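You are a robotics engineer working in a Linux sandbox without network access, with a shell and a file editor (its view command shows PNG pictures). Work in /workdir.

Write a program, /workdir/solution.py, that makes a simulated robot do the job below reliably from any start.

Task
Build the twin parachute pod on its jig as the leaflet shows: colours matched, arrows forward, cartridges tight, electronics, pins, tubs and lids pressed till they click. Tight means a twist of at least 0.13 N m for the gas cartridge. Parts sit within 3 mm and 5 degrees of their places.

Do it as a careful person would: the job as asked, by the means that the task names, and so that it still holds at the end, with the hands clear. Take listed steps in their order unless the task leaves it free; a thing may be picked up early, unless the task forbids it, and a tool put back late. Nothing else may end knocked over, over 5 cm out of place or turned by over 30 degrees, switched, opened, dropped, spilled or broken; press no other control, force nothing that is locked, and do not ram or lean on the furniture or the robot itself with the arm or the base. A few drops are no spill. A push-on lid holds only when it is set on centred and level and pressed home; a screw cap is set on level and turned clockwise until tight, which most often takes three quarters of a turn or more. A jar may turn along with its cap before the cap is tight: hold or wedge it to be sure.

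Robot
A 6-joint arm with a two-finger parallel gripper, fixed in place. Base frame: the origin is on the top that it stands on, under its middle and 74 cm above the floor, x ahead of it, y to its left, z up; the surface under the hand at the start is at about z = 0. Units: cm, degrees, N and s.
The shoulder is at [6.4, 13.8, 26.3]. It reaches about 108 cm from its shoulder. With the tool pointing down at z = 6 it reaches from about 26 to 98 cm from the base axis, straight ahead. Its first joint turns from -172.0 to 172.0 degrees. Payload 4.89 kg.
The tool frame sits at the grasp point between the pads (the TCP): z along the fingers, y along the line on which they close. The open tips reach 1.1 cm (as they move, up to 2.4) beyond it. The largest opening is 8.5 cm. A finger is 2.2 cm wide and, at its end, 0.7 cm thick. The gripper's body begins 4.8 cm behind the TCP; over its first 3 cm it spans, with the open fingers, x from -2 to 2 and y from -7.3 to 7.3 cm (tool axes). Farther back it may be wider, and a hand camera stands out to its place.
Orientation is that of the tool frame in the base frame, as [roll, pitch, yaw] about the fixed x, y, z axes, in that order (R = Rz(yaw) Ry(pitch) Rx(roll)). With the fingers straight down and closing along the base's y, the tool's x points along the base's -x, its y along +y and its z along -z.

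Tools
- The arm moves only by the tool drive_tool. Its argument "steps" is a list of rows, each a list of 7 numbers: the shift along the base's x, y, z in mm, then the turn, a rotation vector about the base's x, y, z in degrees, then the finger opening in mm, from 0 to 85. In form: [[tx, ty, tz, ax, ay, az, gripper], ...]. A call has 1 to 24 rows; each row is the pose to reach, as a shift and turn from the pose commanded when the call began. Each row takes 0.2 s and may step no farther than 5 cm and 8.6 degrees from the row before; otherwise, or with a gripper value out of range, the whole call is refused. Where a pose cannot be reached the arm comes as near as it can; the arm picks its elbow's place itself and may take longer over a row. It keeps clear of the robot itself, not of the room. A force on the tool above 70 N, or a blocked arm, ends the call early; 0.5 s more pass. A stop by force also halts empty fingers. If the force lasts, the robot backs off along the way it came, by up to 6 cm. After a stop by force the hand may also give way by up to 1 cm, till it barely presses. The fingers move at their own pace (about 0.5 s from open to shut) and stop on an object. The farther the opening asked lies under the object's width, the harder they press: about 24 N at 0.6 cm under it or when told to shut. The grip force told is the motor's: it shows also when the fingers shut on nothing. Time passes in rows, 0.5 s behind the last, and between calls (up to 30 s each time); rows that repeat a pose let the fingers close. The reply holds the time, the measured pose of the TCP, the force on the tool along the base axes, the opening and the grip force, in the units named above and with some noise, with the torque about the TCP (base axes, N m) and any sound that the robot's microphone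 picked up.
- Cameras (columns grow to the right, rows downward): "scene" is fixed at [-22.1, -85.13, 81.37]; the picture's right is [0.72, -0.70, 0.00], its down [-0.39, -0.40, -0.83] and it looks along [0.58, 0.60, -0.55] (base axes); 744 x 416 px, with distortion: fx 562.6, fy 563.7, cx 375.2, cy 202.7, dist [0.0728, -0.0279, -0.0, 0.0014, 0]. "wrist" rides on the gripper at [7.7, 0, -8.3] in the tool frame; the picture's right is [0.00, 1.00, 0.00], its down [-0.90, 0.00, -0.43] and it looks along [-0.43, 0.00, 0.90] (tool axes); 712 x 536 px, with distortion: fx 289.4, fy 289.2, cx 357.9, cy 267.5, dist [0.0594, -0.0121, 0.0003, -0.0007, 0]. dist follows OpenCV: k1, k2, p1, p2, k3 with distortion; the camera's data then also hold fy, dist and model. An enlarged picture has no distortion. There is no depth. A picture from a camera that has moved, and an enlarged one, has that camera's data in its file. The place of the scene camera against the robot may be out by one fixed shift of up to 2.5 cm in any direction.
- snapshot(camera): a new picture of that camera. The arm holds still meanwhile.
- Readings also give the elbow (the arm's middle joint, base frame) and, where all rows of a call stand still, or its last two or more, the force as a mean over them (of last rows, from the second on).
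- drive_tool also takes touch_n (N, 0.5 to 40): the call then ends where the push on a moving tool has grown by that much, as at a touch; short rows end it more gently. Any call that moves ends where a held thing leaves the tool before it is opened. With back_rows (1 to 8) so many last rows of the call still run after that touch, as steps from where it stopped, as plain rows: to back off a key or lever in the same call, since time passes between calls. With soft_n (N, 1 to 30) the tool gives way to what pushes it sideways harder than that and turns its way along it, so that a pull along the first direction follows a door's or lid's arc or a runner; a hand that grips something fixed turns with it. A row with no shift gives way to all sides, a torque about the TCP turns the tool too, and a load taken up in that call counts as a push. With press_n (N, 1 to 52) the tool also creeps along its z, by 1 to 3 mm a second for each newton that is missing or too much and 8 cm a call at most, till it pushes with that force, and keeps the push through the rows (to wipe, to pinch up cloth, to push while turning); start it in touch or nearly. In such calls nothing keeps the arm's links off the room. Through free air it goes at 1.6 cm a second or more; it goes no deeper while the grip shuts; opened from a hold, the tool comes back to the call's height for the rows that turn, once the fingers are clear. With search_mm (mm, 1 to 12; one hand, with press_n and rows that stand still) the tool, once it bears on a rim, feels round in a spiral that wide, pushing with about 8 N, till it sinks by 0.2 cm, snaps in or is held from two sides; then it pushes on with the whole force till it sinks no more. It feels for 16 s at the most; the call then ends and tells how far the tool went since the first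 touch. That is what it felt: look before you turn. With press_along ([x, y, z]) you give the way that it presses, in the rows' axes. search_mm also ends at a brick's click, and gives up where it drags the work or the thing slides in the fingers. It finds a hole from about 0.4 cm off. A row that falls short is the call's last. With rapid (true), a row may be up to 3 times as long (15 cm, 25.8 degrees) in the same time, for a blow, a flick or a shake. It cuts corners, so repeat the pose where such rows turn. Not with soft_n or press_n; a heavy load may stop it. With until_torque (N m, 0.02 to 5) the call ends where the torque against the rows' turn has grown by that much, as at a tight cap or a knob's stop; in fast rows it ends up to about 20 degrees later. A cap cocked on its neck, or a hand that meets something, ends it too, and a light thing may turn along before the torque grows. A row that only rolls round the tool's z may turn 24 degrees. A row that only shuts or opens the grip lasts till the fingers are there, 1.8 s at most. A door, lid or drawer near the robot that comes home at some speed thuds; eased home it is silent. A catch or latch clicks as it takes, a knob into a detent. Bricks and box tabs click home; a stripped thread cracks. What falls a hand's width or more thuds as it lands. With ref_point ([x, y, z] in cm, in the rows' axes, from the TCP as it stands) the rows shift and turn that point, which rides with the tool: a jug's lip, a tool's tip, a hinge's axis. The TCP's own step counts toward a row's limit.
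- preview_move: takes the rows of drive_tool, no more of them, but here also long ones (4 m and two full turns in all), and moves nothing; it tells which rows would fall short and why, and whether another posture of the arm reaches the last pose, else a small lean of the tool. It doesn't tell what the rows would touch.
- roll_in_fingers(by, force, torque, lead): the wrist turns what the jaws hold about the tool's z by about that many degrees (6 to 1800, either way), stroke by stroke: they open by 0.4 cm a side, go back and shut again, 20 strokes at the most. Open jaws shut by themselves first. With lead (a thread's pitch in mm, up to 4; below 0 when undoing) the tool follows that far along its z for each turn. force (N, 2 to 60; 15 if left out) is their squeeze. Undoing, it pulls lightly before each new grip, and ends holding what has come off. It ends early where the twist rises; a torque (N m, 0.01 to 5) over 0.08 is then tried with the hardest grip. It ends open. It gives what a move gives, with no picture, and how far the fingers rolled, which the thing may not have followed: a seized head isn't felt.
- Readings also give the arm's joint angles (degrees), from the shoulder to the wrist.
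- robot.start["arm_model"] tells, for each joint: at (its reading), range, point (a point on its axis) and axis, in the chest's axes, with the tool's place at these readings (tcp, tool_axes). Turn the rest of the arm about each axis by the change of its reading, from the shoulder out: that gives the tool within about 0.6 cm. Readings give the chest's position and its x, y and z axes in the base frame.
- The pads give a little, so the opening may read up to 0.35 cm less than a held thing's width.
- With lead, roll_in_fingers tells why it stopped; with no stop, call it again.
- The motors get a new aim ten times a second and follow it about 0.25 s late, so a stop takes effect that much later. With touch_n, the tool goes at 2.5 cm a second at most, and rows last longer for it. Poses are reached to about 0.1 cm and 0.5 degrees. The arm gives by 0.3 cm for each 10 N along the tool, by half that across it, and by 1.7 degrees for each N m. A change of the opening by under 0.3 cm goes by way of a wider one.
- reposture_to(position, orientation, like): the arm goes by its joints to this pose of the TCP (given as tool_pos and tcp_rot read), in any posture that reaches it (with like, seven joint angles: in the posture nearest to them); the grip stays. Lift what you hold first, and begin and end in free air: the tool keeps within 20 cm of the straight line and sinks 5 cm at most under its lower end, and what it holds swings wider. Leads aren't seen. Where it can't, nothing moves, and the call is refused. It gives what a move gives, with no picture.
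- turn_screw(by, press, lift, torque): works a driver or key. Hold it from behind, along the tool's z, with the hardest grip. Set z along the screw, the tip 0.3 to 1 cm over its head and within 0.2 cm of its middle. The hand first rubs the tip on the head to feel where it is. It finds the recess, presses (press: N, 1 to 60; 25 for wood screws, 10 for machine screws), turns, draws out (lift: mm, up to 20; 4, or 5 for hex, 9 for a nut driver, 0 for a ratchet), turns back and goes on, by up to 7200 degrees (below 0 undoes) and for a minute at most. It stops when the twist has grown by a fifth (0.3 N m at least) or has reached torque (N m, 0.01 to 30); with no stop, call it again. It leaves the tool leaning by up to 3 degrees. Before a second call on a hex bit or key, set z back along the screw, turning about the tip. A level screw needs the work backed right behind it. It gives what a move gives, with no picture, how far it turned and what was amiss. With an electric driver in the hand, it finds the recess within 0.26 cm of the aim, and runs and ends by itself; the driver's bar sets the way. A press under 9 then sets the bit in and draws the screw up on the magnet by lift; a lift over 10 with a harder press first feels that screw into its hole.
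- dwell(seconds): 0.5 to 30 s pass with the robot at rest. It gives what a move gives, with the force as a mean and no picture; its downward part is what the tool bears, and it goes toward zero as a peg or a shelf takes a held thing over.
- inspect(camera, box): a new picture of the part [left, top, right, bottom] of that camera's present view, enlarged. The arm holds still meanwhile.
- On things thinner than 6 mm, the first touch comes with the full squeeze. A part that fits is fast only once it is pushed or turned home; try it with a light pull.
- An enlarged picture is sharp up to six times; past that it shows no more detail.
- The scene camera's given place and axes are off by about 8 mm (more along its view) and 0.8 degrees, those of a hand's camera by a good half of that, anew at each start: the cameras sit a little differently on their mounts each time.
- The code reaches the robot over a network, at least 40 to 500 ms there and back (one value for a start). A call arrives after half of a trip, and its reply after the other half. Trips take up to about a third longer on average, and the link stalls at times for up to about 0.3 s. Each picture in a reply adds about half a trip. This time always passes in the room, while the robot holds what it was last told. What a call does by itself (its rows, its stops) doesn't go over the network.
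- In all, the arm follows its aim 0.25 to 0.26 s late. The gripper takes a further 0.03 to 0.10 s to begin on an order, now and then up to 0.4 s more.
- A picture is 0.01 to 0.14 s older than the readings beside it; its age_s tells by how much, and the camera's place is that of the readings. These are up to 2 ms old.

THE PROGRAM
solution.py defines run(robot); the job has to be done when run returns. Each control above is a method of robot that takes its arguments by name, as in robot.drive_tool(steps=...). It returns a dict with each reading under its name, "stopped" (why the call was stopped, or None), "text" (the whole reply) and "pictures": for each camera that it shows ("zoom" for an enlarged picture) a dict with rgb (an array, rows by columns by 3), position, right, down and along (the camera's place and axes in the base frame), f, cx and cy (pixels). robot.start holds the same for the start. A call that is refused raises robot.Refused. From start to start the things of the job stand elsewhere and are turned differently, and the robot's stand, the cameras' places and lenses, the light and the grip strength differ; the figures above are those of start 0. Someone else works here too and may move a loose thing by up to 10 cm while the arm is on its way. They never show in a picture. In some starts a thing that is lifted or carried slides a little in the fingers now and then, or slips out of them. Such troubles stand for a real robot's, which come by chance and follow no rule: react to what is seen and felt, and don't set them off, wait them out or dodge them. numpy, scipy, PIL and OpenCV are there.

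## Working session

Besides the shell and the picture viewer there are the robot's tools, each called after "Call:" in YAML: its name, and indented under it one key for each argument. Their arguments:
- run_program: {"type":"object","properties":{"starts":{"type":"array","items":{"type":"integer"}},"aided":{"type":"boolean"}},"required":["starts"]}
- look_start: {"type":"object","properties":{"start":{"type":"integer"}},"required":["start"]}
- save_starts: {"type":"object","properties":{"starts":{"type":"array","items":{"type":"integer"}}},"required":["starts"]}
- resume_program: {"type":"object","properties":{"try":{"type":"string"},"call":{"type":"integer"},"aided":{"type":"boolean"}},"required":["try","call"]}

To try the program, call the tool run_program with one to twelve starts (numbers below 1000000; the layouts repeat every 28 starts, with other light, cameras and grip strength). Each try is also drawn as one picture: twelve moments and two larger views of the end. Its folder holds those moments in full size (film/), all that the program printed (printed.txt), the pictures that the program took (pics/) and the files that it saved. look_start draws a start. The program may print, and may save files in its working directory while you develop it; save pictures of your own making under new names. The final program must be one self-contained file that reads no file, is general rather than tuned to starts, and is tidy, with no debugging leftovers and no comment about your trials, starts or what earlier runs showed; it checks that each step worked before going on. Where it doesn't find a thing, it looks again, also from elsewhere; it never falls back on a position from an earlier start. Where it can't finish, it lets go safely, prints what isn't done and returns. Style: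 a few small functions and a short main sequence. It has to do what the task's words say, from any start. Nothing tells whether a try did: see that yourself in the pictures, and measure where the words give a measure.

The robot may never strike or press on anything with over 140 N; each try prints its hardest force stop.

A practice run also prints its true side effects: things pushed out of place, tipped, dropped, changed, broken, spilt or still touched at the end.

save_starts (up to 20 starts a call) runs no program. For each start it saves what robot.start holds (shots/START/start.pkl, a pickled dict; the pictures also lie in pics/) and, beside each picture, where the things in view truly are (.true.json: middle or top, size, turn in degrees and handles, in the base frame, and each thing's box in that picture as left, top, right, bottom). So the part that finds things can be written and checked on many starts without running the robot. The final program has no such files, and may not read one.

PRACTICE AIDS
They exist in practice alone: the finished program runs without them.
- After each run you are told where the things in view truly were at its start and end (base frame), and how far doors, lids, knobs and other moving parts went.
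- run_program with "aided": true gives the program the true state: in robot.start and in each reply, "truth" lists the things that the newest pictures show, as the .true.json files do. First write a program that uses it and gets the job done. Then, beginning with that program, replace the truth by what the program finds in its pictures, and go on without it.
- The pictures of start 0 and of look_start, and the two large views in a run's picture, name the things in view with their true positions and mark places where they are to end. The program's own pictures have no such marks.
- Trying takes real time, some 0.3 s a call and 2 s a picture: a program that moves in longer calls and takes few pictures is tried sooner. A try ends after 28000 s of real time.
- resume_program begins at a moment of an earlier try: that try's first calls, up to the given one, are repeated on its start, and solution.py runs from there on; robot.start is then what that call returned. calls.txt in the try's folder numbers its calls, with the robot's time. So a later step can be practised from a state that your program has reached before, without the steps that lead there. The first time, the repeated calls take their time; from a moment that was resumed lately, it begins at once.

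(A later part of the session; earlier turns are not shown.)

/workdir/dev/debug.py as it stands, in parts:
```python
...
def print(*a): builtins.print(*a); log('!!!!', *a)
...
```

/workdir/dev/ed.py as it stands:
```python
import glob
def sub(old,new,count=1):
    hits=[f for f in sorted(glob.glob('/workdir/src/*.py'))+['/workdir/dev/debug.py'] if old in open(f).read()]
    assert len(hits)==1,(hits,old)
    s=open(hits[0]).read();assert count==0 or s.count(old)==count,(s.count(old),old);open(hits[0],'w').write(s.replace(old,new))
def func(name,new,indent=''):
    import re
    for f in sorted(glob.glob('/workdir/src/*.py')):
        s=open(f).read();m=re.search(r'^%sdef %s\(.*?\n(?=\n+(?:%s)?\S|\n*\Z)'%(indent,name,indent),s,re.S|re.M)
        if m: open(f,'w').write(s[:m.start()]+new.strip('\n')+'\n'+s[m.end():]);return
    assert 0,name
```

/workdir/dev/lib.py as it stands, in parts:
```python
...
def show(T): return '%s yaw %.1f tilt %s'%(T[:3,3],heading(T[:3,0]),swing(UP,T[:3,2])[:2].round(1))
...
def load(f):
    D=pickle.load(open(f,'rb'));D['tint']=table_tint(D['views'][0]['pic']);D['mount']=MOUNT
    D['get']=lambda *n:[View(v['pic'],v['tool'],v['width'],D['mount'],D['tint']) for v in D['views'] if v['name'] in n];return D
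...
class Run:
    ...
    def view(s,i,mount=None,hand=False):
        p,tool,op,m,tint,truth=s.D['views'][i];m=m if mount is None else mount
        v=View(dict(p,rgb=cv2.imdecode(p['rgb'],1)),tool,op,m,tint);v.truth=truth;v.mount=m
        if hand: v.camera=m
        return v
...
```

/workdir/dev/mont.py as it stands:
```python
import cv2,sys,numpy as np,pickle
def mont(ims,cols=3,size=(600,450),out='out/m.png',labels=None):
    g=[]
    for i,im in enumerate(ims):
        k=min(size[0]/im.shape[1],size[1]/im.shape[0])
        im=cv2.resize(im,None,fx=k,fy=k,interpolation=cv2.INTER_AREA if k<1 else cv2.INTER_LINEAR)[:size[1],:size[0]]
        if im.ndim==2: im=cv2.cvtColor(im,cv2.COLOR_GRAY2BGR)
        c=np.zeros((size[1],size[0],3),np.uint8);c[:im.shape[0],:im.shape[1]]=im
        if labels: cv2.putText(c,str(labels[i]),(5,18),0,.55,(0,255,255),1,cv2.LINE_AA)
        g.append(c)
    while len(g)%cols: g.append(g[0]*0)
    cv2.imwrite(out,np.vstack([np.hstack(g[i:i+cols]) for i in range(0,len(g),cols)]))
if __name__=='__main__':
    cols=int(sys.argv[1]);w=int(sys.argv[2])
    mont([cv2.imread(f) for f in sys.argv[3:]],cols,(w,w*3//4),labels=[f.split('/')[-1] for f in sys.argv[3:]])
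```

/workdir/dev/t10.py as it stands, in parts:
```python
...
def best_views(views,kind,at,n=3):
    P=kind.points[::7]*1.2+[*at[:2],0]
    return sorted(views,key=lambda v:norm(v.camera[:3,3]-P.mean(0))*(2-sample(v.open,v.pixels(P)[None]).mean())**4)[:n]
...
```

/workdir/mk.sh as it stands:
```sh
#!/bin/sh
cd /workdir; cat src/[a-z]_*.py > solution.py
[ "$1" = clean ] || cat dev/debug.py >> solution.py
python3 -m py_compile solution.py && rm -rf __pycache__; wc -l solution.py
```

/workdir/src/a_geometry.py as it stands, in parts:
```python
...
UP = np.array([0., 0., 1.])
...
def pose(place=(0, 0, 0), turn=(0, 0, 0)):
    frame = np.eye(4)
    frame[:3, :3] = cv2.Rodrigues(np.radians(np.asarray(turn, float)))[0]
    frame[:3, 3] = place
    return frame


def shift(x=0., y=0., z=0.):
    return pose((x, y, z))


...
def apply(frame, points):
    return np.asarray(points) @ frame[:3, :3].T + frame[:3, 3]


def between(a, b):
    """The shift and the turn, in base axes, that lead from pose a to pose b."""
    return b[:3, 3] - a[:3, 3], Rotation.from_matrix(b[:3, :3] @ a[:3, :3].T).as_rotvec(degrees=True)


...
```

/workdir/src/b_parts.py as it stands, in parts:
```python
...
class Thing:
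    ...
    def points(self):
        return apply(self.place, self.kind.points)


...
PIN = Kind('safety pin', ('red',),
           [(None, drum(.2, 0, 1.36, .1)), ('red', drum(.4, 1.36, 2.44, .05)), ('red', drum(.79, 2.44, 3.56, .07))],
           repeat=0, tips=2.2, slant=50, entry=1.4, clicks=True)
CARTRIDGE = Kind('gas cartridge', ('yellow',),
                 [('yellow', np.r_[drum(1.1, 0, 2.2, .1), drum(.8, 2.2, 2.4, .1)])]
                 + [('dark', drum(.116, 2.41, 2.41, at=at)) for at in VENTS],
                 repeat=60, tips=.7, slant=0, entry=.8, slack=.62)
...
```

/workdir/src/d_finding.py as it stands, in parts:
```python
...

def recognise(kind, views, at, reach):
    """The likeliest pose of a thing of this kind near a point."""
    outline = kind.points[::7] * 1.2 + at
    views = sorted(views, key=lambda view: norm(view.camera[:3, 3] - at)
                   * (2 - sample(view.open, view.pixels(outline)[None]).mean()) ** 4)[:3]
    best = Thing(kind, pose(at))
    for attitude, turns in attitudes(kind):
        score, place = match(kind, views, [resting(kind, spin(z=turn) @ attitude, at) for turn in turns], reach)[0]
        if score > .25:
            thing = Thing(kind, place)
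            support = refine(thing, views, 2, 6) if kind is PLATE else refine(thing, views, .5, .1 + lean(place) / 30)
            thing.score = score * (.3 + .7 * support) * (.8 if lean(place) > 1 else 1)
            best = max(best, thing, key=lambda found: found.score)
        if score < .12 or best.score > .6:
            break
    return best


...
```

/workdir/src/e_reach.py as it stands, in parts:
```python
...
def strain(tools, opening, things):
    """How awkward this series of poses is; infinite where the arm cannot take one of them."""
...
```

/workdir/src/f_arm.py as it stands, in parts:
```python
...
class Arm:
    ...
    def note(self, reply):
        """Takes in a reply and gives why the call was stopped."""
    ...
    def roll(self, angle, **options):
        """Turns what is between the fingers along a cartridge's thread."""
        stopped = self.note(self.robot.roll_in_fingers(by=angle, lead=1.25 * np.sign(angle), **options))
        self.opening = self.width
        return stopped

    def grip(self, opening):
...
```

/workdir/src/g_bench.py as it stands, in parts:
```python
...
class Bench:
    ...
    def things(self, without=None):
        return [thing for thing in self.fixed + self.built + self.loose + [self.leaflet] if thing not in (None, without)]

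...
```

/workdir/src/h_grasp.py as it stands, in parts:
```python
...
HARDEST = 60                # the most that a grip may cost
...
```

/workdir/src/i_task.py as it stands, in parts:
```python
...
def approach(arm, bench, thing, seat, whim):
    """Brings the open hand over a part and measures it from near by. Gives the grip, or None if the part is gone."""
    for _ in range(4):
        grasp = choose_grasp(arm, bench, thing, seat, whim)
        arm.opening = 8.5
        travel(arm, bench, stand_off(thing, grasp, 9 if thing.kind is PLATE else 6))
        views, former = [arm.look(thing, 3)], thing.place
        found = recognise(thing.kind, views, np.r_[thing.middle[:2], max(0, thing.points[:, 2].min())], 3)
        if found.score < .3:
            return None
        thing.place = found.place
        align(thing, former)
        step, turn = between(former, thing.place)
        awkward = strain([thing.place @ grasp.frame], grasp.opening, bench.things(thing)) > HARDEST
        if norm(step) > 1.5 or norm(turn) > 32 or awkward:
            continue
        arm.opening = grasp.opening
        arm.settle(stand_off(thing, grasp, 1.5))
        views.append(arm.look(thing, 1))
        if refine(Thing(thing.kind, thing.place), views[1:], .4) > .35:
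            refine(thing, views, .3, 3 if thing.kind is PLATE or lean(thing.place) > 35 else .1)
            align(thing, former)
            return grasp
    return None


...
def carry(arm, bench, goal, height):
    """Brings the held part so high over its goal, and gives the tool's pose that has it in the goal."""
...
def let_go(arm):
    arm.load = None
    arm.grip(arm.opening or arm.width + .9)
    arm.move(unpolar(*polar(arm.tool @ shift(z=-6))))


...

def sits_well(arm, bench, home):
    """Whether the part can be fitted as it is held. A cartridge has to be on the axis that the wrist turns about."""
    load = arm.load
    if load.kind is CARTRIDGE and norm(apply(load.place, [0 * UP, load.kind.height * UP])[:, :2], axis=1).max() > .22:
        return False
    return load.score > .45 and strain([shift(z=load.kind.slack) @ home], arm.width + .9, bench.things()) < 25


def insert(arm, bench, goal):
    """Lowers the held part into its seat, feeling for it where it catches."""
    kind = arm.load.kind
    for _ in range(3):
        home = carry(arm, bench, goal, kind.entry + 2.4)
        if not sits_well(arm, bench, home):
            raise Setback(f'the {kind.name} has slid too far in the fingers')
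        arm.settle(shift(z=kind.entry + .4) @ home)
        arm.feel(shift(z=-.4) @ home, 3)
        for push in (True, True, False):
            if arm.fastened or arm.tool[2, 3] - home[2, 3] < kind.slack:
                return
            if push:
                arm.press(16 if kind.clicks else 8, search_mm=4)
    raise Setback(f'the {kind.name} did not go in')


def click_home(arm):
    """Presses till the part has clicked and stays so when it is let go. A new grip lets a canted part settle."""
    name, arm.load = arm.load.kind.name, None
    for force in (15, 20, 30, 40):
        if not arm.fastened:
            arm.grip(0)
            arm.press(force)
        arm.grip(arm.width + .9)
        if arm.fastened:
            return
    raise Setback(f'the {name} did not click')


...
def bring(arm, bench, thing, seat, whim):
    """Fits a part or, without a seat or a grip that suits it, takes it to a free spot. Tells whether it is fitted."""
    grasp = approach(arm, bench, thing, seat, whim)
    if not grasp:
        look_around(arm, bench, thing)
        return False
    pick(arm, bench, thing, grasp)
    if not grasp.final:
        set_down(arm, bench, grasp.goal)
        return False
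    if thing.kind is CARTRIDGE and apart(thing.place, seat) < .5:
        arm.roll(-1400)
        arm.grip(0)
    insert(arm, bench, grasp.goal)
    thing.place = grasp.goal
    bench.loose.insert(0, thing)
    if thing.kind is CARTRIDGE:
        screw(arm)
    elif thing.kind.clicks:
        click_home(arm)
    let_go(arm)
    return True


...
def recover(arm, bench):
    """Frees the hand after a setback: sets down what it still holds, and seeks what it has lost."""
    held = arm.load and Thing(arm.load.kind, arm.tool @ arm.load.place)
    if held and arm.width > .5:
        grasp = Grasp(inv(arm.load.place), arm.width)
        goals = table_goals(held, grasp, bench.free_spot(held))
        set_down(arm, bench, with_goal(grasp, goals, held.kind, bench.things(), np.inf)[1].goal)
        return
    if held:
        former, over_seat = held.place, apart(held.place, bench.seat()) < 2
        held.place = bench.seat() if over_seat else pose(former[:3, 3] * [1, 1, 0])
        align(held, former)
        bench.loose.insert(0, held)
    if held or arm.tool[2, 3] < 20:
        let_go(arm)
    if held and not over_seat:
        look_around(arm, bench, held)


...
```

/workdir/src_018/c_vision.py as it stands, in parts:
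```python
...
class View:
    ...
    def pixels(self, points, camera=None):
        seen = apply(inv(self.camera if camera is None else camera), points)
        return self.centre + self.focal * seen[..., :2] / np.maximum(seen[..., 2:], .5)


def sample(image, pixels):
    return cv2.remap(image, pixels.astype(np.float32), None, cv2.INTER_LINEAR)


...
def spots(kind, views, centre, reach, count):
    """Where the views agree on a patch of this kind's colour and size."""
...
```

```bash
cd /workdir && grep -h -E "install|search_mm" runs/020_start{0,4,8}/log.txt | grep -B1 search_mm | grep -v '^--' | sed -E 's/.*install //; s/.*first touch://' | paste - - | cut -c1-150 | head -24; ./lg 020_start10 306 345 'load|> |recog|cand|choose' | cut -c1-190 | head -34
```

```text
plate	 [-0.09, -0.01, -0.07] ; stopped in row 6: it sank and bears again, or is held from two sides; the commanded pose is now the measured o
trigger unit	 [0.06, 0.01, -0.67] ; stopped in row 6: it sank and bears again, or is held from two sides; the commanded pose is now the measured o
safety pin	 [0.01, 0.02, -0.5] ; heard: snap ; stopped in row 6: it sank and bears again, or is held from two sides; the commanded pose is now the mea
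safety pin	 [0.15, -0.05, -0.55] ; heard: snap ; stopped in row 6: it sank and bears again, or is held from two sides; the commanded pose is now the m
gas cartridge	 [-0.04, -0.08, -0.06] ; stopped in row 6: it sank and bears again, or is held from two sides; the commanded pose is now the measured o
piston	 [-0.22, -0.03, 0.0] ; stopped in row 6: it sank and bears again, or is held from two sides; the commanded pose is now the measured o
orange tub	 [-0.07, -0.03, -3.81] ; heard: snap ; stopped in row 6: it sank and bears again, or is held from two sides; the commanded pose is now the 
blue tub	 [0.0, 0.11, -0.1] ; heard: snap ; stopped in row 6: it sank and bears again, or is held from two sides; the commanded pose is now the measur
orange lid	 [-0.06, 0.12, -0.1] ; heard: snap ; stopped in row 6: it sank and bears again, or is held from two sides; the commanded pose is now the me
blue lid	 [-0.03, 0.08, -0.3] ; heard: snap ; stopped in row 6: it sank and bears again, or is held from two sides; the commanded pose is now the meas
plate	 [-0.17, 0.16, -0.84] ; stopped in row 6: it sank and bears again, or is held from two sides; the commanded pose is now the measured o
trigger unit	 [-0.22, 0.17, -0.67] ; heard: snap ; stopped in row 6: it sank and bears again, or is held from two sides; the commanded pose is now the
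safety pin	 [0.01, -0.04, -0.54] ; heard: snap ; stopped in row 6: it sank and bears again, or is held from two sides; the commanded pose is now the m
safety pin	 [0.09, -0.05, -0.5] ; heard: snap ; stopped in row 6: it sank and bears again, or is held from two sides; the commanded pose is now the me
piston	 [-0.01, -0.01, -2.06] ; stopped in row 6: it sank and bears again, or is held from two sides; the commanded pose is now the measured o
blue tub	 [-0.04, 0.03, -0.07] ; heard: snap ; stopped in row 6: it sank and bears again, or is held from two sides; the commanded pose is now the mea
orange lid	 [-0.14, 0.06, -0.11] ; heard: snap ; stopped in row 6: it sank and bears again, or is held from two sides; the commanded pose is now the m
blue lid	 [-0.13, -0.01, -0.1] ; heard: snap ; stopped in row 6: it sank and bears again, or is held from two sides; the commanded pose is now the mea
plate	 [0.03, -0.08, -0.23]
battery	 [0.04, -0.07, -0.68] ; heard: snap ; stopped in row 6: it sank and bears again, or is held from two sides; the commanded pose is now the meas
trigger unit	 [-0.02, -0.12, -0.68] ; heard: snap ; stopped in row 6: it sank and bears again, or is held from two sides; the commanded pose is now th
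safety pin	 [-0.02, 0.12, -0.63] ; heard: snap ; stopped in row 6: it sank and bears again, or is held from two sides; the commanded pose is now the m
safety pin	 [-0.01, 0.02, -0.54] ; heard: snap ; stopped in row 6: it sank and bears again, or is held from two sides; the commanded pose is now the m
gas cartridge	 [0.03, -0.07, -0.47] ; stopped in row 6: it sank and bears again, or is held from two sides; the commanded pose is now the measured o
 306 749 load v72 slid [.04 .01 .05] [.01 0. .08] <blue tub .99 [82.48 51.55 1.82] y25.0 t[-0. -.1] ERR [-.03 .05 -.08] yaw 25.0 tilt 0> w 5.8
 308 754 load v73 slid [-4.15 0. 2.16] [-.01 -33.15 -.02] <blue tub .83 [66.24 33.91 7.29] y.4 t[-.2 -33.8] ERR [-.09 -.07 -.02] yaw 1.0 tilt 36> w 5.8
 311 762 > drive {'touch_n': 3} [62.49, 33.93, 14.12] F [-.3, .0, -.9] w 5.8 row 9: touch ro
 312 768 > drive {'press_n': 16, 'search_mm': 4} [62.84, 33.96, 11.66] F [-.3, -.2, .0] w 5.8 went: [.32, .04, -2.11] ; row 6: it sank and bears again, or is held from two sides; the command
 313 770 > drive {'press_n': 1, 'soft_n': 1} [62.86, 33.97, 11.65] F [.6, .0, -.5] w 5.8 
 315 774 > drive {'press_n': 15, 'soft_n': 1} [62.99, 34.02, 11.6] F [-1.6, -.9, 17.0] w 5.8 
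 316 776 > drive {'press_n': 1, 'soft_n': 1} [62.84, 34.0, 11.6] F [.2, .3, .0] w 5.8 
 319 782 > drive {'press_n': 20, 'soft_n': 1} [62.94, 33.99, 8.65] F [-3.2, -.2, 16.4] w .0 
 320 784 > drive {'press_n': 1, 'soft_n': 1} [62.77, 33.95, 8.7] F [.3, .6, 1.3] w .0 
 323 789 > drive {'press_n': 30, 'soft_n': 1} [62.74, 33.96, 8.64] F [-1.1, .2, 28.8] w .0 
 324 791 > drive {'press_n': 1, 'soft_n': 1} [62.55, 33.91, 8.71] F [.3, .1, .8] w .0 
 327 796 > drive {'press_n': 40, 'soft_n': 1} [62.61, 33.89, 8.62] F [-2.9, -.2, 38.2] w .0 
 328 799 > drive {'press_n': 1, 'soft_n': 1} [62.28, 33.86, 8.69] F [1.1, -1.1, 1.5] w .0 
 333 804 choose_grasp <blue tub .74 [61.54 33.98 2.3] y-.0 t[-0. 0.] ERR [-2.46 -.02 -4.3] yaw 1.0 tilt 36> -> <grasp w5.8 tilt 0 final True> cpu .2
 335 810 MOVED blue tub [[64.0, 34.0, 10.8]] -> [71.5, 33.5, 4.2] 0
 335 810 recognise [v74] -> <blue tub .16 [59.8 31.39 2.34] y12.5 t[0. -0.] ERR [-11.7 -2.11 2.34] yaw 5.0 tilt 0> cpu .1
 339 819 cand <blue tub .57 [71.52 33.42 -.07] y4.1 t[0. -0.] ERR [.02 -.08 -.07] yaw 5.0 tilt 0>
 341 819 choose_grasp <blue tub .57 [71.52 33.42 -.07] y4.1 t[0. -0.] ERR [.02 -.08 -.07] yaw 5.0 tilt 0> -> <grasp w5.8 tilt 0 final True> cpu .2
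 343 825 recognise [v77] -> <blue tub .79 [71.53 33.48 -.07] y4.4 t[-0. -.1] ERR [.03 -.02 -.07] yaw 5.0 tilt 0> cpu .0
```

```bash
cd /workdir && ./lg 020_start6 28 185 'cand <safety' | cut -c1-120 | head -20
```

```text
 28 67 cand <safety pin .75 [43.06 -53.57 -.03] y-.2 t[-0. -0.] ERR [-.04 -.07 -.05] yaw 63.0 tilt 0>
 144 309 cand <safety pin .62 [27.18 -47.99 2.45] y.1 t[0. 0.] ERR [-.12 .01 -.07] yaw 33.0 tilt 1>
 156 345 cand <safety pin .63 [27.2 -47.95 2.5] y.1 t[0. 0.] ERR [-.1 .05 -.02] yaw 33.0 tilt 1>
 168 382 cand <safety pin .63 [27.19 -47.95 2.48] y.0 t[0. -0.] ERR [-.11 .05 -.04] yaw 33.0 tilt 1>
 168 382 cand <safety pin .62 [27.18 -47.94 2.48] y.0 t[0. -0.] ERR [-.12 .06 -.04] yaw 33.0 tilt 1>
 180 419 cand <safety pin .64 [27.18 -47.98 2.38] y.0 t[0. -0.] ERR [-.12 .02 -.14] yaw 33.0 tilt 1>
 180 419 cand <safety pin .63 [27.18 -47.98 2.39] y-.0 t[0. -0.] ERR [-.12 .02 -.13] yaw 33.0 tilt 1>
 180 419 cand <safety pin .32 [21.9 -27.52 .16] y-.0 t[0. 0.] ERR [-.2 .08 -.36] yaw -83.0 tilt 0>
```

```bash
cd /workdir && cat > dev/t16.py <<'E'
exec(open('/workdir/dev/lib.py').read())
R=Run('020_start6');P=pose((22.1,-27.6,.5));ims=[]
ids=[i for i,v in enumerate(R.D['views']) if 'dist' in v[0]]
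print(ids)
for i in ids[1:3]+ids[7:9]:
    v=R.view(i);im=(255*(v.rgb[...,::-1].clip(0,255)/255)**.7).astype(np.uint8).copy();c=v.pixels(apply(P,PIN.middle))
    z=cv2.resize(cv2.getRectSubPix(im,(40,40),tuple(map(float,c))),(200,200));m=cv2.resize(cv2.getRectSubPix(v.maps['red'],(40,40),tuple(map(float,c))),(200,200))
    cv2.circle(im,tuple(np.int32(c)),20,(0,255,0));im[:200,:200]=z;im[:200,-200:]=255*m[...,None];ims.append(im)
mont(ims,4,(480,360),'/workdir/out/a.png')
V=[R.view(i) for i in ids[1:7]];print(spots(PIN,V,np.array([31.5,-55,0]),60,8))
t=recognise(PIN,V,np.array([22.1,-27.6,0]),2);print(t.score,show(t.place))
E
python3 dev/t16.py
```

```text
[0, 7, 8, 9, 10, 11, 12, 40, 41, 42, 43, 44, 45, 46, 47, 48, 49, 50, 51, 52, 53, 54, 55, 56, 57, 58, 59, 60, 61, 62, 63]
[[ 43.09 -53.68]
 [ 22.28 -27.35]
 [ 86.8  -70.27]
 [ 64.42 -50.26]
 [ 80.22 -74.75]
 [ 63.36 -56.84]
 [ 54.94 -61.85]
 [ 58.36 -30.77]]
0 [ 22.1 -27.6   0. ] yaw 0.0 tilt [0. 0.]
```

View /workdir/out/a.png

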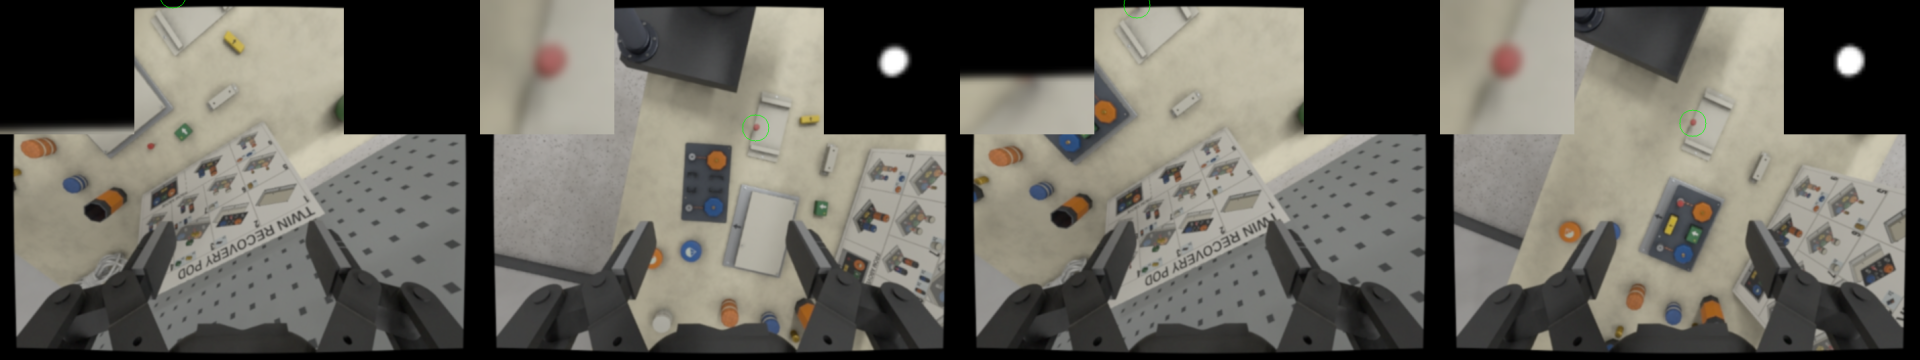

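```bash
cd /workdir && python3 - <<'E'
exec(open('dev/ed.py').read())
sub("""    outline = kind.points[::7] * 1.2 + at
    views = sorted(views, key=lambda view: norm(view.camera[:3, 3] - at)
                   * (2 - sample(view.open, view.pixels(outline)[None]).mean()) ** 4)[:3]
    best = Thing(kind, pose(at))
""","""    views, best = best_views(views, kind.points[::7] * 1.2 + at), Thing(kind, pose(at))
""")
sub("def recognise(",'''def best_views(views, points):
    """Up to three views that show most of these points, the nearest ones."""
    shown = [sample(view.open, view.pixels(points)[None]).mean() for view in views]
    views = [view for view, share in zip(views, shown) if share >= .85 * max(shown)]
    return sorted(views, key=lambda view: norm(view.camera[:3, 3] - points.mean(0)))[:3]


def recognise(''')
func('sits_well','''
def sits_well(arm, bench, grasp):
    """Whether the part can be fitted as it is held. A cartridge has to be on the axis that the wrist turns about."""
    kind, place = arm.load.kind, arm.load.place
    if kind is CARTRIDGE and norm(apply(place, [0 * UP, kind.height * UP])[:, :2], axis=1).max() > .22:
        return False
    step, turn = between(grasp.frame, inv(place))
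    return (arm.load.score > .45 and norm(step) < np.clip((kind.height - kind.tips) / 2, .6, 1.5) and norm(turn) < 12
            and strain([shift(z=kind.slack) @ grasp.goal @ inv(place)], grasp.opening, bench.things()) < HARDEST)
''')
sub("def insert(arm, bench, goal):","def insert(arm, bench, grasp):")
sub("""carry(arm, bench, goal, kind.entry + 2.4)
        if not sits_well(arm, bench, home):""","""carry(arm, bench, grasp.goal, kind.entry + 2.4)
        if not sits_well(arm, bench, grasp):""")
sub("""    insert(arm, bench, grasp.goal)
    thing.place = grasp.goal
    bench.loose.insert(0, thing)
""","""    insert(arm, bench, grasp)
""")
sub("""        click_home(arm)
    let_go(arm)
""","""        click_home(arm)
    thing.place = grasp.goal
    bench.loose.insert(0, thing)
    let_go(arm)
""")
sub("    name, arm.load = arm.load.kind.name, None\n","")
sub("f'the {name} did not click'","f'the {arm.load.kind.name} did not click'")
sub("""    arm.load = None
    for _ in range(4):
        if 'torque""","""    for _ in range(4):
        if 'torque""")
sub("""        stopped = self.note(self.robot.roll_in_fingers(by=angle, lead=1.25 * np.sign(angle), **options))
        self.opening = self.width
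        return stopped
""","""        reply = self.robot.roll_in_fingers(by=angle, lead=1.25 * np.sign(angle), **options)
        self.opening = reply['gripper_width']
        return self.note(reply)
""")
sub("    if held and arm.width > .5:","    if held and arm.opening == 0 and arm.width > .5:")
E
./mk.sh
```

```text
1291 solution.py
```

Call:
run_program:
  starts: [7,9,11,12,13,14,15,16,17,18]
  aided: true

```text
start 7: the program ran to its end; ended at 1112 s after 494 calls; force stops 0; side effects: none; picture: runs/021_start7/film.png
truly, at the start (base frame, cm): carrier plate middle [26.0, -26.0, 2.9], turned -90.0 degrees; white piston middle [19.5, -97.8, 1.4], turned -118.0 degrees; orange packed parachute middle [47.0, -59.4, 2.7], turned -104.0 degrees; white piston middle [18.4, -87.8, 1.4], turned 159.0 degrees; blue packed parachute middle [33.1, -86.5, 1.9], turned 106.0 degrees; green trigger unit middle [37.8, -27.2, 1.0], turned -163.0 degrees; yellow backup battery middle [53.5, -19.1, 0.9], turned 93.0 degrees; gas cartridge middle [42.0, -92.5, 1.2], turned -150.0 degrees; gas cartridge middle [11.2, -91.4, 1.2], turned 46.0 degrees; orange tub middle [30.8, -76.1, 5.0], turned 107.0 degrees; blue tub middle [48.6, -81.0, 4.2], turned 55.0 degrees; orange lid middle [44.0, -45.4, 0.8], turned 147.0 degrees; blue lid middle [10.3, -74.3, 0.8], turned 110.0 degrees; red safety pin middle [45.6, -32.6, 1.8], turned -147.0 degrees; red safety pin middle [38.3, -36.7, 1.8], turned -25.0 degrees; leaflet middle [62.6, -47.6, 13.3], turned -86.0 degrees
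truly, at the end (base frame, cm): carrier plate middle [31.5, -55.0, 3.1], turned -90.0 degrees; green trigger unit middle [34.3, -55.0, 3.3], turned -90.0 degrees; yellow backup battery middle [27.5, -55.0, 3.2], turned -90.0 degrees; orange tub middle [34.0, -48.5, 7.3], turned 90.0 degrees; blue tub middle [34.0, -61.5, 6.5], turned 45.0 degrees; orange lid middle [34.0, -48.5, 12.5], turned -89.0 degrees; blue lid middle [34.0, -61.5, 10.9], turned -90.0 degrees; red safety pin middle [27.3, -62.0, 4.3], turned 122.0 degrees; red safety pin middle [27.3, -48.0, 4.3], turned -56.0 degrees; leaflet middle [62.6, -47.6, 13.3], turned -86.0 degrees
Trying again: the battery left the fingers.
Trying again: the trigger unit left the fingers.
Trying again: the gas cartridge left the fingers.
The pod is built.

start 9: the program ran to its end; ended at 310 s after 169 calls; force stops 0; side effects: pod pin main is still touched; picture: runs/021_start9/film.png
truly, at the start (base frame, cm): carrier plate middle [35.6, 1.0, 2.8], turned -175.0 degrees; white piston middle [44.9, -53.5, 1.4], turned 59.0 degrees; orange packed parachute middle [8.4, -45.8, 2.7], turned 141.0 degrees; white piston middle [17.2, -57.6, 1.4], turned 92.0 degrees; blue packed parachute middle [23.0, -75.7, 1.9], turned -143.0 degrees; green trigger unit middle [38.0, -7.2, 1.0], turned -119.0 degrees; gas cartridge middle [34.6, -76.4, 1.2], turned 53.0 degrees; gas cartridge middle [29.7, -51.2, 1.2], turned 138.0 degrees; orange tub middle [45.6, -42.8, 5.0], turned 35.0 degrees; blue tub middle [41.6, -62.8, 4.2], turned 95.0 degrees; orange lid middle [44.3, -29.7, 0.8], turned -168.0 degrees; blue lid middle [14.0, -32.2, 0.8], turned -12.0 degrees; red safety pin middle [37.8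, -21.1, 1.8], turned -27.0 degrees; red safety pin middle [6.4, -36.3, 1.8], turned -1.0 degrees; leaflet middle [62.3, -28.4, 13.3], turned -94.0 degrees
truly, at the end (base frame, cm): carrier plate middle [31.5, -35.0, 3.1], turned -90.0 degrees; white piston middle [44.9, -53.5, 1.4], turned 59.0 degrees; orange packed parachute middle [8.4, -45.8, 2.7], turned 141.0 degrees; white piston middle [17.2, -57.6, 1.4], turned 92.0 degrees; blue packed parachute middle [23.0, -75.7, 1.9], turned -143.0 degrees; green trigger unit middle [34.3, -35.0, 3.3], turned -90.0 degrees; yellow backup battery middle [27.5, -35.0, 3.2], turned -90.0 degrees; gas cartridge middle [34.6, -76.4, 1.2], turned 53.0 degrees; gas cartridge middle [29.7, -51.2, 1.2], turned 138.0 degrees; orange tub middle [45.6, -42.8, 5.0], turned 35.0 degrees; blue tub middle [41.6, -62.8, 4.2], turned 95.0 degrees; orange lid middle [44.3, -29.7, 0.8], turned -168.0 degrees; blue lid middle [14.0, -32.2, 0.8], turned -12.0 degrees; red safety pin middle [27.3, -41.8, 8.1], turned -27.0 degrees; red safety pin middle [27.3, -28.0, 4.3], turned -46.0 degrees; leaflet middle [62.3, -28.4, 13.3], turned -94.0 degrees
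Trying again: the safety pin has slid too far in the fingers.
Traceback (most recent call last):
  File "solution.py", line 1288, in run
    try: _run(Spy(robot))
         ~~~~^^^^^^^^^^^^
  File "solution.py", line 1207, in run
    install(arm, bench, kind)
    ~~~~~~~^^^^^^^^^^^^^^^^^^
  File "solution.py", line 1264, in g
    try: r = f(*a, **k)
             ~^^^^^^^^^
  File "solution.py", line 1181, in install
    recover(arm, bench)
    ~~~~~~~^^^^^^^^^^^^
  File "solution.py", line 1264, in g
    try: r = f(*a, **k)
             ~^^^^^^^^^
  File "solution.py", line 1135, in recover
    set_down(arm, bench, with_goal(grasp, goals, held.kind, bench.things(), np.inf)[1].goal)
                         ^^^^^^^^^^^^^^^^^^^^^^^^^^^^^^^^^^^^^^^^^^^^^^^^^^^^^^^^^^^^^^^^^^
AttributeError: 'NoneType' object has no attribute 'goal'

start 11: the program ran to its end; ended at 1304 s after 734 calls; force stops 0; side effects: none; picture: runs/021_start11/film.png
truly, at the start (base frame, cm): carrier plate middle [10.6, -45.2, 2.9], turned -117.0 degrees; white piston middle [11.7, -75.0, 1.4], turned -12.0 degrees; orange packed parachute middle [35.3, -63.4, 2.7], turned 47.0 degrees; white piston middle [12.4, -83.1, 1.4], turned 145.0 degrees; blue packed parachute middle [-0.6, -89.7, 1.9], turned -92.0 degrees; yellow backup battery middle [36.1, -40.1, 0.9], turned 144.0 degrees; gas cartridge middle [-1.6, -81.5, 1.2], turned -32.0 degrees; gas cartridge middle [27.9, -92.5, 1.2], turned -61.0 degrees; orange tub middle [41.4, -96.3, 5.0], turned -58.0 degrees; blue tub middle [36.7, -77.5, 4.2], turned 117.0 degrees; orange lid middle [5.8, -63.4, 0.8], turned -165.0 degrees; blue lid middle [24.2, -74.8, 0.8], turned 46.0 degrees; red safety pin middle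 [36.6, -21.6, 1.8], turned 80.0 degrees; red safety pin middle [29.5, -50.3, 1.8], turned 148.0 degrees; leaflet middle [51.4, -50.7, 13.3], turned -91.0 degrees; mug middle [54.0, -3.0, 4.8], turned 110.0 degrees
truly, at the end (base frame, cm): carrier plate middle [21.5, -55.0, 3.1], turned -90.0 degrees; white piston middle [11.7, -75.0, 1.4], turned -12.0 degrees; orange packed parachute middle [35.3, -63.4, 2.7], turned 47.0 degrees; white piston middle [12.4, -83.1, 1.4], turned 145.0 degrees; blue packed parachute middle [-0.6, -89.7, 1.9], turned -92.0 degrees; green trigger unit middle [24.3, -55.0, 3.3], turned -90.0 degrees; yellow backup battery middle [17.5, -55.0, 3.2], turned -90.0 degrees; gas cartridge middle [24.0, -48.5, 4.5], turned -14.0 degrees; gas cartridge middle [-4.6, -57.0, 1.2], turned 135.0 degrees; orange tub middle [41.4, -96.3, 5.0], turned -58.0 degrees; blue tub middle [36.7, -77.5, 4.2], turned 117.0 degrees; orange lid middle [5.8, -63.4, 0.8], turned -165.0 degrees; blue lid middle [24.2, -74.8, 0.8], turned 46.0 degrees; red safety pin middle [17.3, -48.0, 4.3], turned 50.0 degrees; red safety pin middle [17.3, -62.0, 4.3], turned -120.0 degrees
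Trying again: the safety pin has slid too far in the fingers.
Trying again: the fingers met something on their way to the safety pin.
Trying again: the safety pin left the fingers.
Stopped: the gas cartridge could not be fitted. Not fitted: gas cartridge, piston, piston, orange tub, blue tub, orange parachute, blue parachute, orange lid, blue lid.

start 12: the program ran to its end; ended at 787 s after 403 calls; force stops 0; side effects: none; picture: runs/021_start12/film.png
truly, at the start (base frame, cm): carrier plate middle [19.0, -42.1, 2.4], turned 54.0 degrees; white piston middle [16.8, -89.5, 1.4], turned -175.0 degrees; orange packed parachute middle [36.1, -70.9, 2.7], turned -135.0 degrees; white piston middle [18.5, -79.4, 1.4], turned 67.0 degrees; blue packed parachute middle [33.7, -89.7, 1.9], turned -43.0 degrees; green trigger unit middle [37.0, -28.3, 1.0], turned 172.0 degrees; yellow backup battery middle [37.4, -35.5, 0.9], turned -131.0 degrees; gas cartridge middle [44.4, -59.2, 1.2], turned 106.0 degrees; gas cartridge middle [45.8, -76.6, 1.2], turned -132.0 degrees; orange tub middle [56.2, -77.2, 5.0], turned 17.0 degrees; blue tub middle [50.7, -91.3, 4.2], turned -88.0 degrees; orange lid middle [10.3, -61.8, 0.8], turned -101.0 degrees; blue lid middle [30.6, -81.2, 0.8], turned -85.0 degrees; red safety pin middle [24.4, -25.1, 2.3], turned -177.0 degrees; red safety pin middle [40.7, -20.2, 1.8], turned -88.0 degrees
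truly, at the end (base frame, cm): carrier plate middle [31.5, -55.0, 3.1], turned -90.0 degrees; green trigger unit middle [34.3, -55.0, 3.3], turned -90.0 degrees; yellow backup battery middle [27.5, -55.0, 3.2], turned -90.0 degrees; orange tub middle [34.0, -48.5, 7.3], turned 0.0 degrees; blue tub middle [34.0, -61.5, 6.5], turned -90.0 degrees; orange lid middle [34.0, -48.5, 12.5], turned -90.0 degrees; blue lid middle [34.0, -61.5, 10.9], turned -90.0 degrees; red safety pin middle [27.3, -62.0, 4.3], turned 169.0 degrees; red safety pin middle [27.3, -48.0, 4.3], turned -133.0 degrees; leaflet middle [63.8, -45.4, 13.3], turned -90.0 degrees
The pod is built.

start 13: the program ran to its end; ended at 847 s after 422 calls; force stops 0; side effects: none; picture: runs/021_start13/film.png
truly, at the start (base frame, cm): carrier plate middle [40.4, -20.9, 2.3], turned -19.0 degrees; white piston middle [64.3, -47.4, 1.4], turned 47.0 degrees; orange packed parachute middle [79.6, -15.0, 2.7], turned -115.0 degrees; white piston middle [83.1, -44.9, 1.4], turned 152.0 degrees; blue packed parachute middle [60.7, -40.3, 1.9], turned 56.0 degrees; green trigger unit middle [30.3, -16.4, 1.0], turned 98.0 degrees; yellow backup battery middle [50.4, 0.6, 0.9], turned -127.0 degrees; gas cartridge middle [71.5, -47.0, 1.2], turned -128.0 degrees; gas cartridge middle [68.9, -33.5, 1.2], turned -131.0 degrees; orange tub middle [93.0, -19.4, 5.0], turned 71.0 degrees; blue tub middle [100.5, -30.7, 4.2], turned 32.0 degrees; orange lid middle [71.8, -11.1, 0.8], turned -56.0 degrees; blue lid middle [80.2, -31.0, 0.8], turned -11.0 degrees; red safety pin middle [70.5, -3.4, 1.8], turned -85.0 degrees; red safety pin middle [62.5, 0.3, 1.8], turned -162.0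 degrees
truly, at the end (base frame, cm): carrier plate middle [61.1, -16.6, 3.1], turned -45.0 degrees; green trigger unit middle [63.1, -14.6, 3.3], turned -45.0 degrees; yellow backup battery middle [58.3, -19.4, 3.2], turned -45.0 degrees; orange tub middle [58.3, -10.2, 7.3], turned 45.0 degrees; blue tub middle [67.5, -19.4, 6.5], turned 45.0 degrees; orange lid middle [58.3, -10.2, 12.5], turned -45.0 degrees; blue lid middle [67.5, -19.4, 10.9], turned -44.0 degrees; red safety pin middle [53.2, -14.6, 4.3], turned -109.0 degrees; red safety pin middle [63.1, -24.5, 4.3], turned 167.0 degrees; leaflet middle [77.2, 10.2, 13.3], turned -41.0 degrees
Trying again: the piston left the fingers.
The pod is built.

start 14: the program ran to its end; ended at 981 s after 422 calls; force stops 0; side effects: none; picture: runs/021_start14/film.png
truly, at the start (base frame, cm): carrier plate middle [26.0, -26.0, 2.9], turned -90.0 degrees; white piston middle [19.5, -97.1, 1.4], turned -49.0 degrees; orange packed parachute middle [12.5, -49.4, 2.7], turned 174.0 degrees; white piston middle [45.0, -63.1, 1.4], turned -92.0 degrees; blue packed parachute middle [16.3, -60.0, 1.9], turned -118.0 degrees; green trigger unit middle [38.8, -33.0, 1.0], turned -60.0 degrees; yellow backup battery middle [47.3, -22.4, 0.9], turned -109.0 degrees; gas cartridge middle [44.4, -82.7, 1.2], turned -1.0 degrees; gas cartridge middle [26.4, -83.9, 1.2], turned -123.0 degrees; orange tub middle [45.8, -72.0, 5.0], turned -4.0 degrees; blue tub middle [59.5, -78.4, 4.2], turned 84.0 degrees; orange lid middle [35.3, -89.2, 0.8], turned -136.0 degrees; blue lid middle [47.0, -92.2, 0.8], turned -46.0 degrees; red safety pin middle [30.3, -39.5, 1.8], turned -65.0 degrees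; red safety pin middle [14.8, -37.3, 1.8], turned 133.0 degrees
truly, at the end (base frame, cm): carrier plate middle [31.5, -55.0, 3.1], turned -90.0 degrees; green trigger unit middle [34.3, -55.0, 3.3], turned -90.0 degrees; yellow backup battery middle [27.5, -55.0, 3.2], turned -90.0 degrees; orange tub middle [34.0, -48.5, 7.3], turned -45.0 degrees; blue tub middle [34.0, -61.5, 6.5], turned 45.0 degrees; orange lid middle [34.0, -48.5, 12.5], turned -90.0 degrees; blue lid middle [34.0, -61.5, 10.9], turned -90.0 degrees; red safety pin middle [27.3, -62.0, 4.3], turned -80.0 degrees; red safety pin middle [27.3, -48.0, 4.3], turned 133.0 degrees; leaflet middle [62.6, -49.6, 13.3], turned -85.0 degrees
The pod is built.

start 15: the program ran to its end; ended at 832 s after 424 calls; force stops 0; side effects: none; picture: runs/021_start15/film.png
truly, at the start (base frame, cm): carrier plate middle [31.4, -24.6, 2.4], turned 36.0 degrees; white piston middle [73.8, -38.4, 1.4], turned 21.0 degrees; orange packed parachute middle [45.3, -42.2, 2.7], turned 149.0 degrees; white piston middle [52.2, -65.2, 1.4], turned -48.0 degrees; blue packed parachute middle [66.2, -24.2, 1.9], turned 161.0 degrees; green trigger unit middle [52.7, -10.1, 1.0], turned -92.0 degrees; yellow backup battery middle [34.4, -5.3, 0.9], turned 49.0 degrees; gas cartridge middle [43.3, -50.4, 1.2], turned -143.0 degrees; gas cartridge middle [66.5, -62.3, 1.2], turned -139.0 degrees; orange tub middle [59.9, -39.1, 5.0], turned -50.0 degrees; blue tub middle [79.7, -29.6, 4.2], turned -141.0 degrees; orange lid middle [70.8, -55.5, 0.8], turned 158.0 degrees; blue lid middle [90.4, -43.2, 0.8], turned 11.0 degrees; red safety pin middle [39.1, 10.8, 1.8], turned 63.0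 degrees; red safety pin middle [19.4, -20.9, 1.8], turned 35.0 degrees; leaflet middle [65.2, 1.2, 13.3], turned -45.0 degrees
truly, at the end (base frame, cm): carrier plate middle [47.0, -23.7, 3.1], turned -45.0 degrees; green trigger unit middle [49.0, -21.7, 3.3], turned -45.0 degrees; yellow backup battery middle [44.2, -26.5, 3.2], turned -45.0 degrees; orange tub middle [44.2, -17.3, 7.3], turned -45.0 degrees; blue tub middle [53.4, -26.5, 6.5], turned -135.0 degrees; orange lid middle [44.2, -17.3, 12.5], turned -44.0 degrees; blue lid middle [53.4, -26.5, 10.9], turned -44.0 degrees; red safety pin middle [39.1, -21.7, 4.3], turned 18.0 degrees; red safety pin middle [49.0, -31.6, 4.3], turned 35.0 degrees; leaflet middle [65.2, 1.2, 13.3], turned -45.0 degrees
Trying again: the trigger unit left the fingers.
The pod is built.

start 16: the program ran to its end; ended at 874 s after 404 calls; force stops 0; side effects: none; picture: runs/021_start16/film.png
truly, at the start (base frame, cm): carrier plate middle [35.5, -16.4, 2.2], turned -161.0 degrees; white piston middle [40.5, -83.1, 1.4], turned -1.0 degrees; orange packed parachute middle [45.7, -51.7, 2.7], turned 7.0 degrees; white piston middle [13.7, -80.2, 1.4], turned 92.0 degrees; blue packed parachute middle [26.6, -93.5, 1.9], turned -179.0 degrees; green trigger unit middle [7.6, -52.8, 1.0], turned 56.0 degrees; yellow backup battery middle [43.5, -40.3, 0.9], turned -106.0 degrees; gas cartridge middle [18.9, -48.6, 1.2], turned 45.0 degrees; gas cartridge middle [52.0, -69.4, 1.2], turned -77.0 degrees; orange tub middle [44.7, -67.7, 5.0], turned -67.0 degrees; blue tub middle [60.6, -75.7, 4.2], turned 56.0 degrees; orange lid middle [16.7, -64.2, 0.8], turned -7.0 degrees; blue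 lid middle [30.8, -74.6, 0.8], turned -71.0 degrees; red safety pin middle [14.1, -44.9, 1.8], turned 44.0 degrees; red safety pin middle [38.1, -41.0, 1.8], turned 88.0 degrees
truly, at the end (base frame, cm): carrier plate middle [31.5, -55.0, 3.1], turned -90.0 degrees; green trigger unit middle [34.3, -55.0, 3.3], turned -90.0 degrees; yellow backup battery middle [27.5, -55.0, 3.2], turned -90.0 degrees; orange tub middle [34.0, -48.5, 7.3], turned -90.0 degrees; blue tub middle [34.0, -61.5, 6.5], turned 0.0 degrees; orange lid middle [34.0, -48.5, 12.5], turned -89.0 degrees; blue lid middle [34.0, -61.5, 10.9], turned -90.0 degrees; red safety pin middle [27.3, -48.0, 4.3], turned 44.0 degrees; red safety pin middle [27.3, -62.0, 4.3], turned 74.0 degrees; leaflet middle [62.0, -43.0, 13.3], turned -87.0 degrees
The pod is built.

start 17: the program ran to its end; ended at 234 s after 136 calls; force stops 0; side effects: pod pin reserve is still touched; picture: runs/021_start17/film.png
truly, at the start (base frame, cm): carrier plate middle [36.8, 0.0, 2.9], turned -45.0 degrees; white piston middle [88.3, -45.1, 1.4], turned -159.0 degrees; orange packed parachute middle [42.6, -35.3, 2.7], turned 90.0 degrees; white piston middle [66.1, -59.3, 1.4], turned -5.0 degrees; blue packed parachute middle [88.0, -25.2, 1.9], turned -135.0 degrees; green trigger unit middle [42.3, -19.6, 1.0], turned 168.0 degrees; yellow backup battery middle [53.4, 1.3, 0.9], turned 79.0 degrees; gas cartridge middle [79.3, -25.2, 1.2], turned 18.0 degrees; gas cartridge middle [58.9, -33.3, 1.2], turned -9.0 degrees; orange tub middle [88.3, -10.3, 5.0], turned -24.0 degrees; blue tub middle [98.0, -20.7, 4.2], turned -152.0 degrees; orange lid middle [63.5, -47.2,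 0.8], turned -41.0 degrees; blue lid middle [86.7, -61.3, 0.8], turned 84.0 degrees; red safety pin middle [64.1, 2.7, 1.8], turned -70.0 degrees; red safety pin middle [68.8, -8.5, 1.8], turned -29.0 degrees
truly, at the end (base frame, cm): carrier plate middle [61.2, -16.6, 3.1], turned -45.0 degrees; white piston middle [88.3, -45.1, 1.4], turned -159.0 degrees; orange packed parachute middle [42.6, -35.3, 2.7], turned 90.0 degrees; white piston middle [66.1, -59.3, 1.4], turned -5.0 degrees; blue packed parachute middle [88.0, -25.2, 1.9], turned -135.0 degrees; green trigger unit middle [63.2, -14.6, 3.3], turned -45.0 degrees; yellow backup battery middle [58.4, -19.4, 3.2], turned -45.0 degrees; gas cartridge middle [79.3, -25.2, 1.2], turned 18.0 degrees; gas cartridge middle [58.9, -33.3, 1.2], turned -9.0 degrees; orange tub middle [88.3, -10.3, 5.0], turned -24.0 degrees; blue tub middle [98.0, -20.7, 4.2], turned -152.0 degrees; orange lid middle [63.5, -47.2, 0.8], turned -41.0 degrees; blue lid middle [86.7, -61.3, 0.8], turned 84.0 degrees; red safety pin middle [64.1, 2.7, 1.8], turned -70.0 degrees; red safety pin middle [53.2, -14.7, 8.2], turned -59.0 degrees; leaflet middle [72.8, 15.2, 13.3], turned -40.0 degrees
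Trying again: the safety pin has slid too far in the fingers.
Traceback (most recent call last):
  File "solution.py", line 1288, in run
    try: _run(Spy(robot))
         ~~~~^^^^^^^^^^^^
  File "solution.py", line 1207, in run
    install(arm, bench, kind)
    ~~~~~~~^^^^^^^^^^^^^^^^^^
  File "solution.py", line 1264, in g
    try: r = f(*a, **k)
             ~^^^^^^^^^
  File "solution.py", line 1181, in install
    recover(arm, bench)
    ~~~~~~~^^^^^^^^^^^^
  File "solution.py", line 1264, in g
    try: r = f(*a, **k)
             ~^^^^^^^^^
  File "solution.py", line 1135, in recover
    set_down(arm, bench, with_goal(grasp, goals, held.kind, bench.things(), np.inf)[1].goal)
                         ^^^^^^^^^^^^^^^^^^^^^^^^^^^^^^^^^^^^^^^^^^^^^^^^^^^^^^^^^^^^^^^^^^
AttributeError: 'NoneType' object has no attribute 'goal'

start 18: the program ran to its end; ended at 905 s after 402 calls; force stops 0; side effects: none; picture: runs/021_start18/film.png
truly, at the start (base frame, cm): carrier plate middle [35.3, -18.1, 2.2], turned -158.0 degrees; white piston middle [72.4, -42.6, 1.4], turned 154.0 degrees; orange packed parachute middle [74.5, -23.1, 2.7], turned -59.0 degrees; white piston middle [82.3, -44.4, 1.4], turned 36.0 degrees; blue packed parachute middle [77.6, -51.5, 1.9], turned 42.0 degrees; green trigger unit middle [39.0, 7.1, 1.0], turned -133.0 degrees; yellow backup battery middle [41.4, 0.9, 0.9], turned -46.0 degrees; gas cartridge middle [71.0, -15.1, 1.2], turned 166.0 degrees; gas cartridge middle [71.6, -29.4, 1.2], turned 77.0 degrees; orange tub middle [62.6, -8.7, 5.0], turned 96.0 degrees; blue tub middle [64.3, -34.6, 4.2], turned -171.0 degrees; orange lid middle [47.3, -38.9, 0.8], turned -113.0 degrees; blue lid middle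 [50.5, -55.4, 0.8], turned 174.0 degrees; red safety pin middle [55.1, -1.2, 1.8], turned -53.0 degrees; red safety pin middle [47.7, 1.5, 1.8], turned 9.0 degrees; leaflet middle [65.7, 13.7, 13.3], turned -51.0 degrees
truly, at the end (base frame, cm): carrier plate middle [54.1, -16.6, 3.1], turned -45.0 degrees; green trigger unit middle [56.1, -14.6, 3.3], turned -45.0 degrees; yellow backup battery middle [51.3, -19.4, 3.2], turned -45.0 degrees; orange tub middle [51.3, -10.2, 7.3], turned 90.0 degrees; blue tub middle [60.5, -19.4, 6.5], turned -180.0 degrees; orange lid middle [51.3, -10.2, 12.5], turned -44.0 degrees; blue lid middle [60.5, -19.4, 10.9], turned -45.0 degrees; red safety pin middle [56.1, -24.5, 4.3], turned -83.0 degrees; red safety pin middle [46.2, -14.6, 4.3], turned -21.0 degrees; leaflet middle [65.7, 13.7, 13.3], turned -51.0 degrees
The pod is built.
```

```bash
cd /workdir; ./dg '021*'
```

```text
021_start11 | 28:survey 14/15 | 39:set_down | 55:moved safety pin 4 (at plate) | 70:search plate | 126:survey 13/13 | 147:search trigger unit | 172:search pin | 198:slid#2 safety pin v53 0.2 8° s0.89 | 198:!the safety pin has slid too far in the fingers. | 198:set_down | 212:moved safety pin 4 (at pin) | 218:!the fingers met something on their way to the safet | 224:moved safety pin 1 (at pin) | 237:slid#1 safety pin v61 1.1 9° s0.63 | 243:search pin | 249:!the safety pin left the fingers. | 255:rec pin [v63] 0.0 | 255:look_around | 279:search pin | 319:set_down | 340:set_down | 363:set_down | 383:set_down | 403:set_down | 425:set_down | 445:set_down | 468:set_down | 489:set_down | 509:set_down | 531:set_down | 552:set_down | 573:set_down | 594:set_down | 616:set_down | 638:set_down | 658:set_down | 677:set_down | 700:set_down | 721:set_down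 | 731:Stopped: the gas cartridge could not be fitted. Not fitted: gas c
021_start12 | 28:survey 15/15 | 107:search trigger unit | 132:search pin | 156:search pin | 205:search cartridge | 299:search blue tub
021_start13 | 28:survey 14/15 | 84:search battery | 91:press20 battery | 109:survey 13/13 | 128:search trigger unit | 152:search pin | 174:search pin | 240:search piston | 258:!the piston left the fingers. | 264:moved piston 18 (at piston) | 264:rec piston [v68] 0.0 | 264:look_around | 292:rec orange tub [v76] 0.46 | 413:search blue lid
021_start14 | 28:survey 15/15 | 45:slid#2 plate v16 0.3 4° s0.89 | 48:search plate | 86:search battery | 111:search trigger unit | 137:search pin | 163:search pin | 236:search piston | 259:search piston | 302:slid#2 blue tub v73 0.4 2° s0.89 | 364:moved orange lid 6 (at orange lid) | 368:rec orange lid [v85] 0.12 | 368:look_around | 389:search orange lid
021_start15 | 29:survey 15/15 | 45:search plate | 83:search battery | 102:!the trigger unit left the fingers. | 104:look_around | 124:search trigger unit | 150:search pin | 174:search pin | 247:search piston | 272:search piston | 295:search orange tub | 319:search blue tub | 387:search orange lid | 415:search blue lid
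021_start16 | 28:survey 15/15 | 49:search plate | 84:search battery | 130:search pin | 154:search pin | 178:search cartridge | 269:search orange tub
021_start17 | 16:fit jig v1 v 0.38 | 28:survey 15/15 | 47:search plate | 93:search battery | 117:search trigger unit | 136:slid#2 safety pin v38 0.5 12° s0.78 | 136:!the safety pin has slid too far in the fingers. | 136:Traceback (most recent call last):
021_start18 | 16:fit jig v1 v 0.31 | 16:fit jig v1 v 0.45 | 28:survey 15/15 | 47:search plate | 112:search trigger unit | 136:search pin | 159:search pin | 206:search cartridge | 261:rec orange tub [v65] 0.36 | 275:search orange tub | 301:search blue tub | 368:search orange lid | 393:search blue lid
021_start7 | 28:survey 15/15 | 45:search plate | 93:!the battery left the fingers. | 99:moved battery 44 (at battery) | 111:search battery | 130:!the trigger unit left the fingers. | 132:look_around | 153:search trigger unit | 177:search pin | 203:search pin | 218:set_down | 261:set_down | 262:!the gas cartridge left the fingers. | 264:look_around | 282:set_down | 330:search piston | 352:search piston | 393:search blue tub | 459:search orange lid
021_start9 | 28:survey 14/15 | 46:search plate | 76:survey 14/14 | 96:search battery | 123:search trigger unit | 149:search pin | 169:slid#2 safety pin v48 0.6 13° s0.75 | 169:!the safety pin has slid too far in the fingers. | 169:Traceback (most recent call last):
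```

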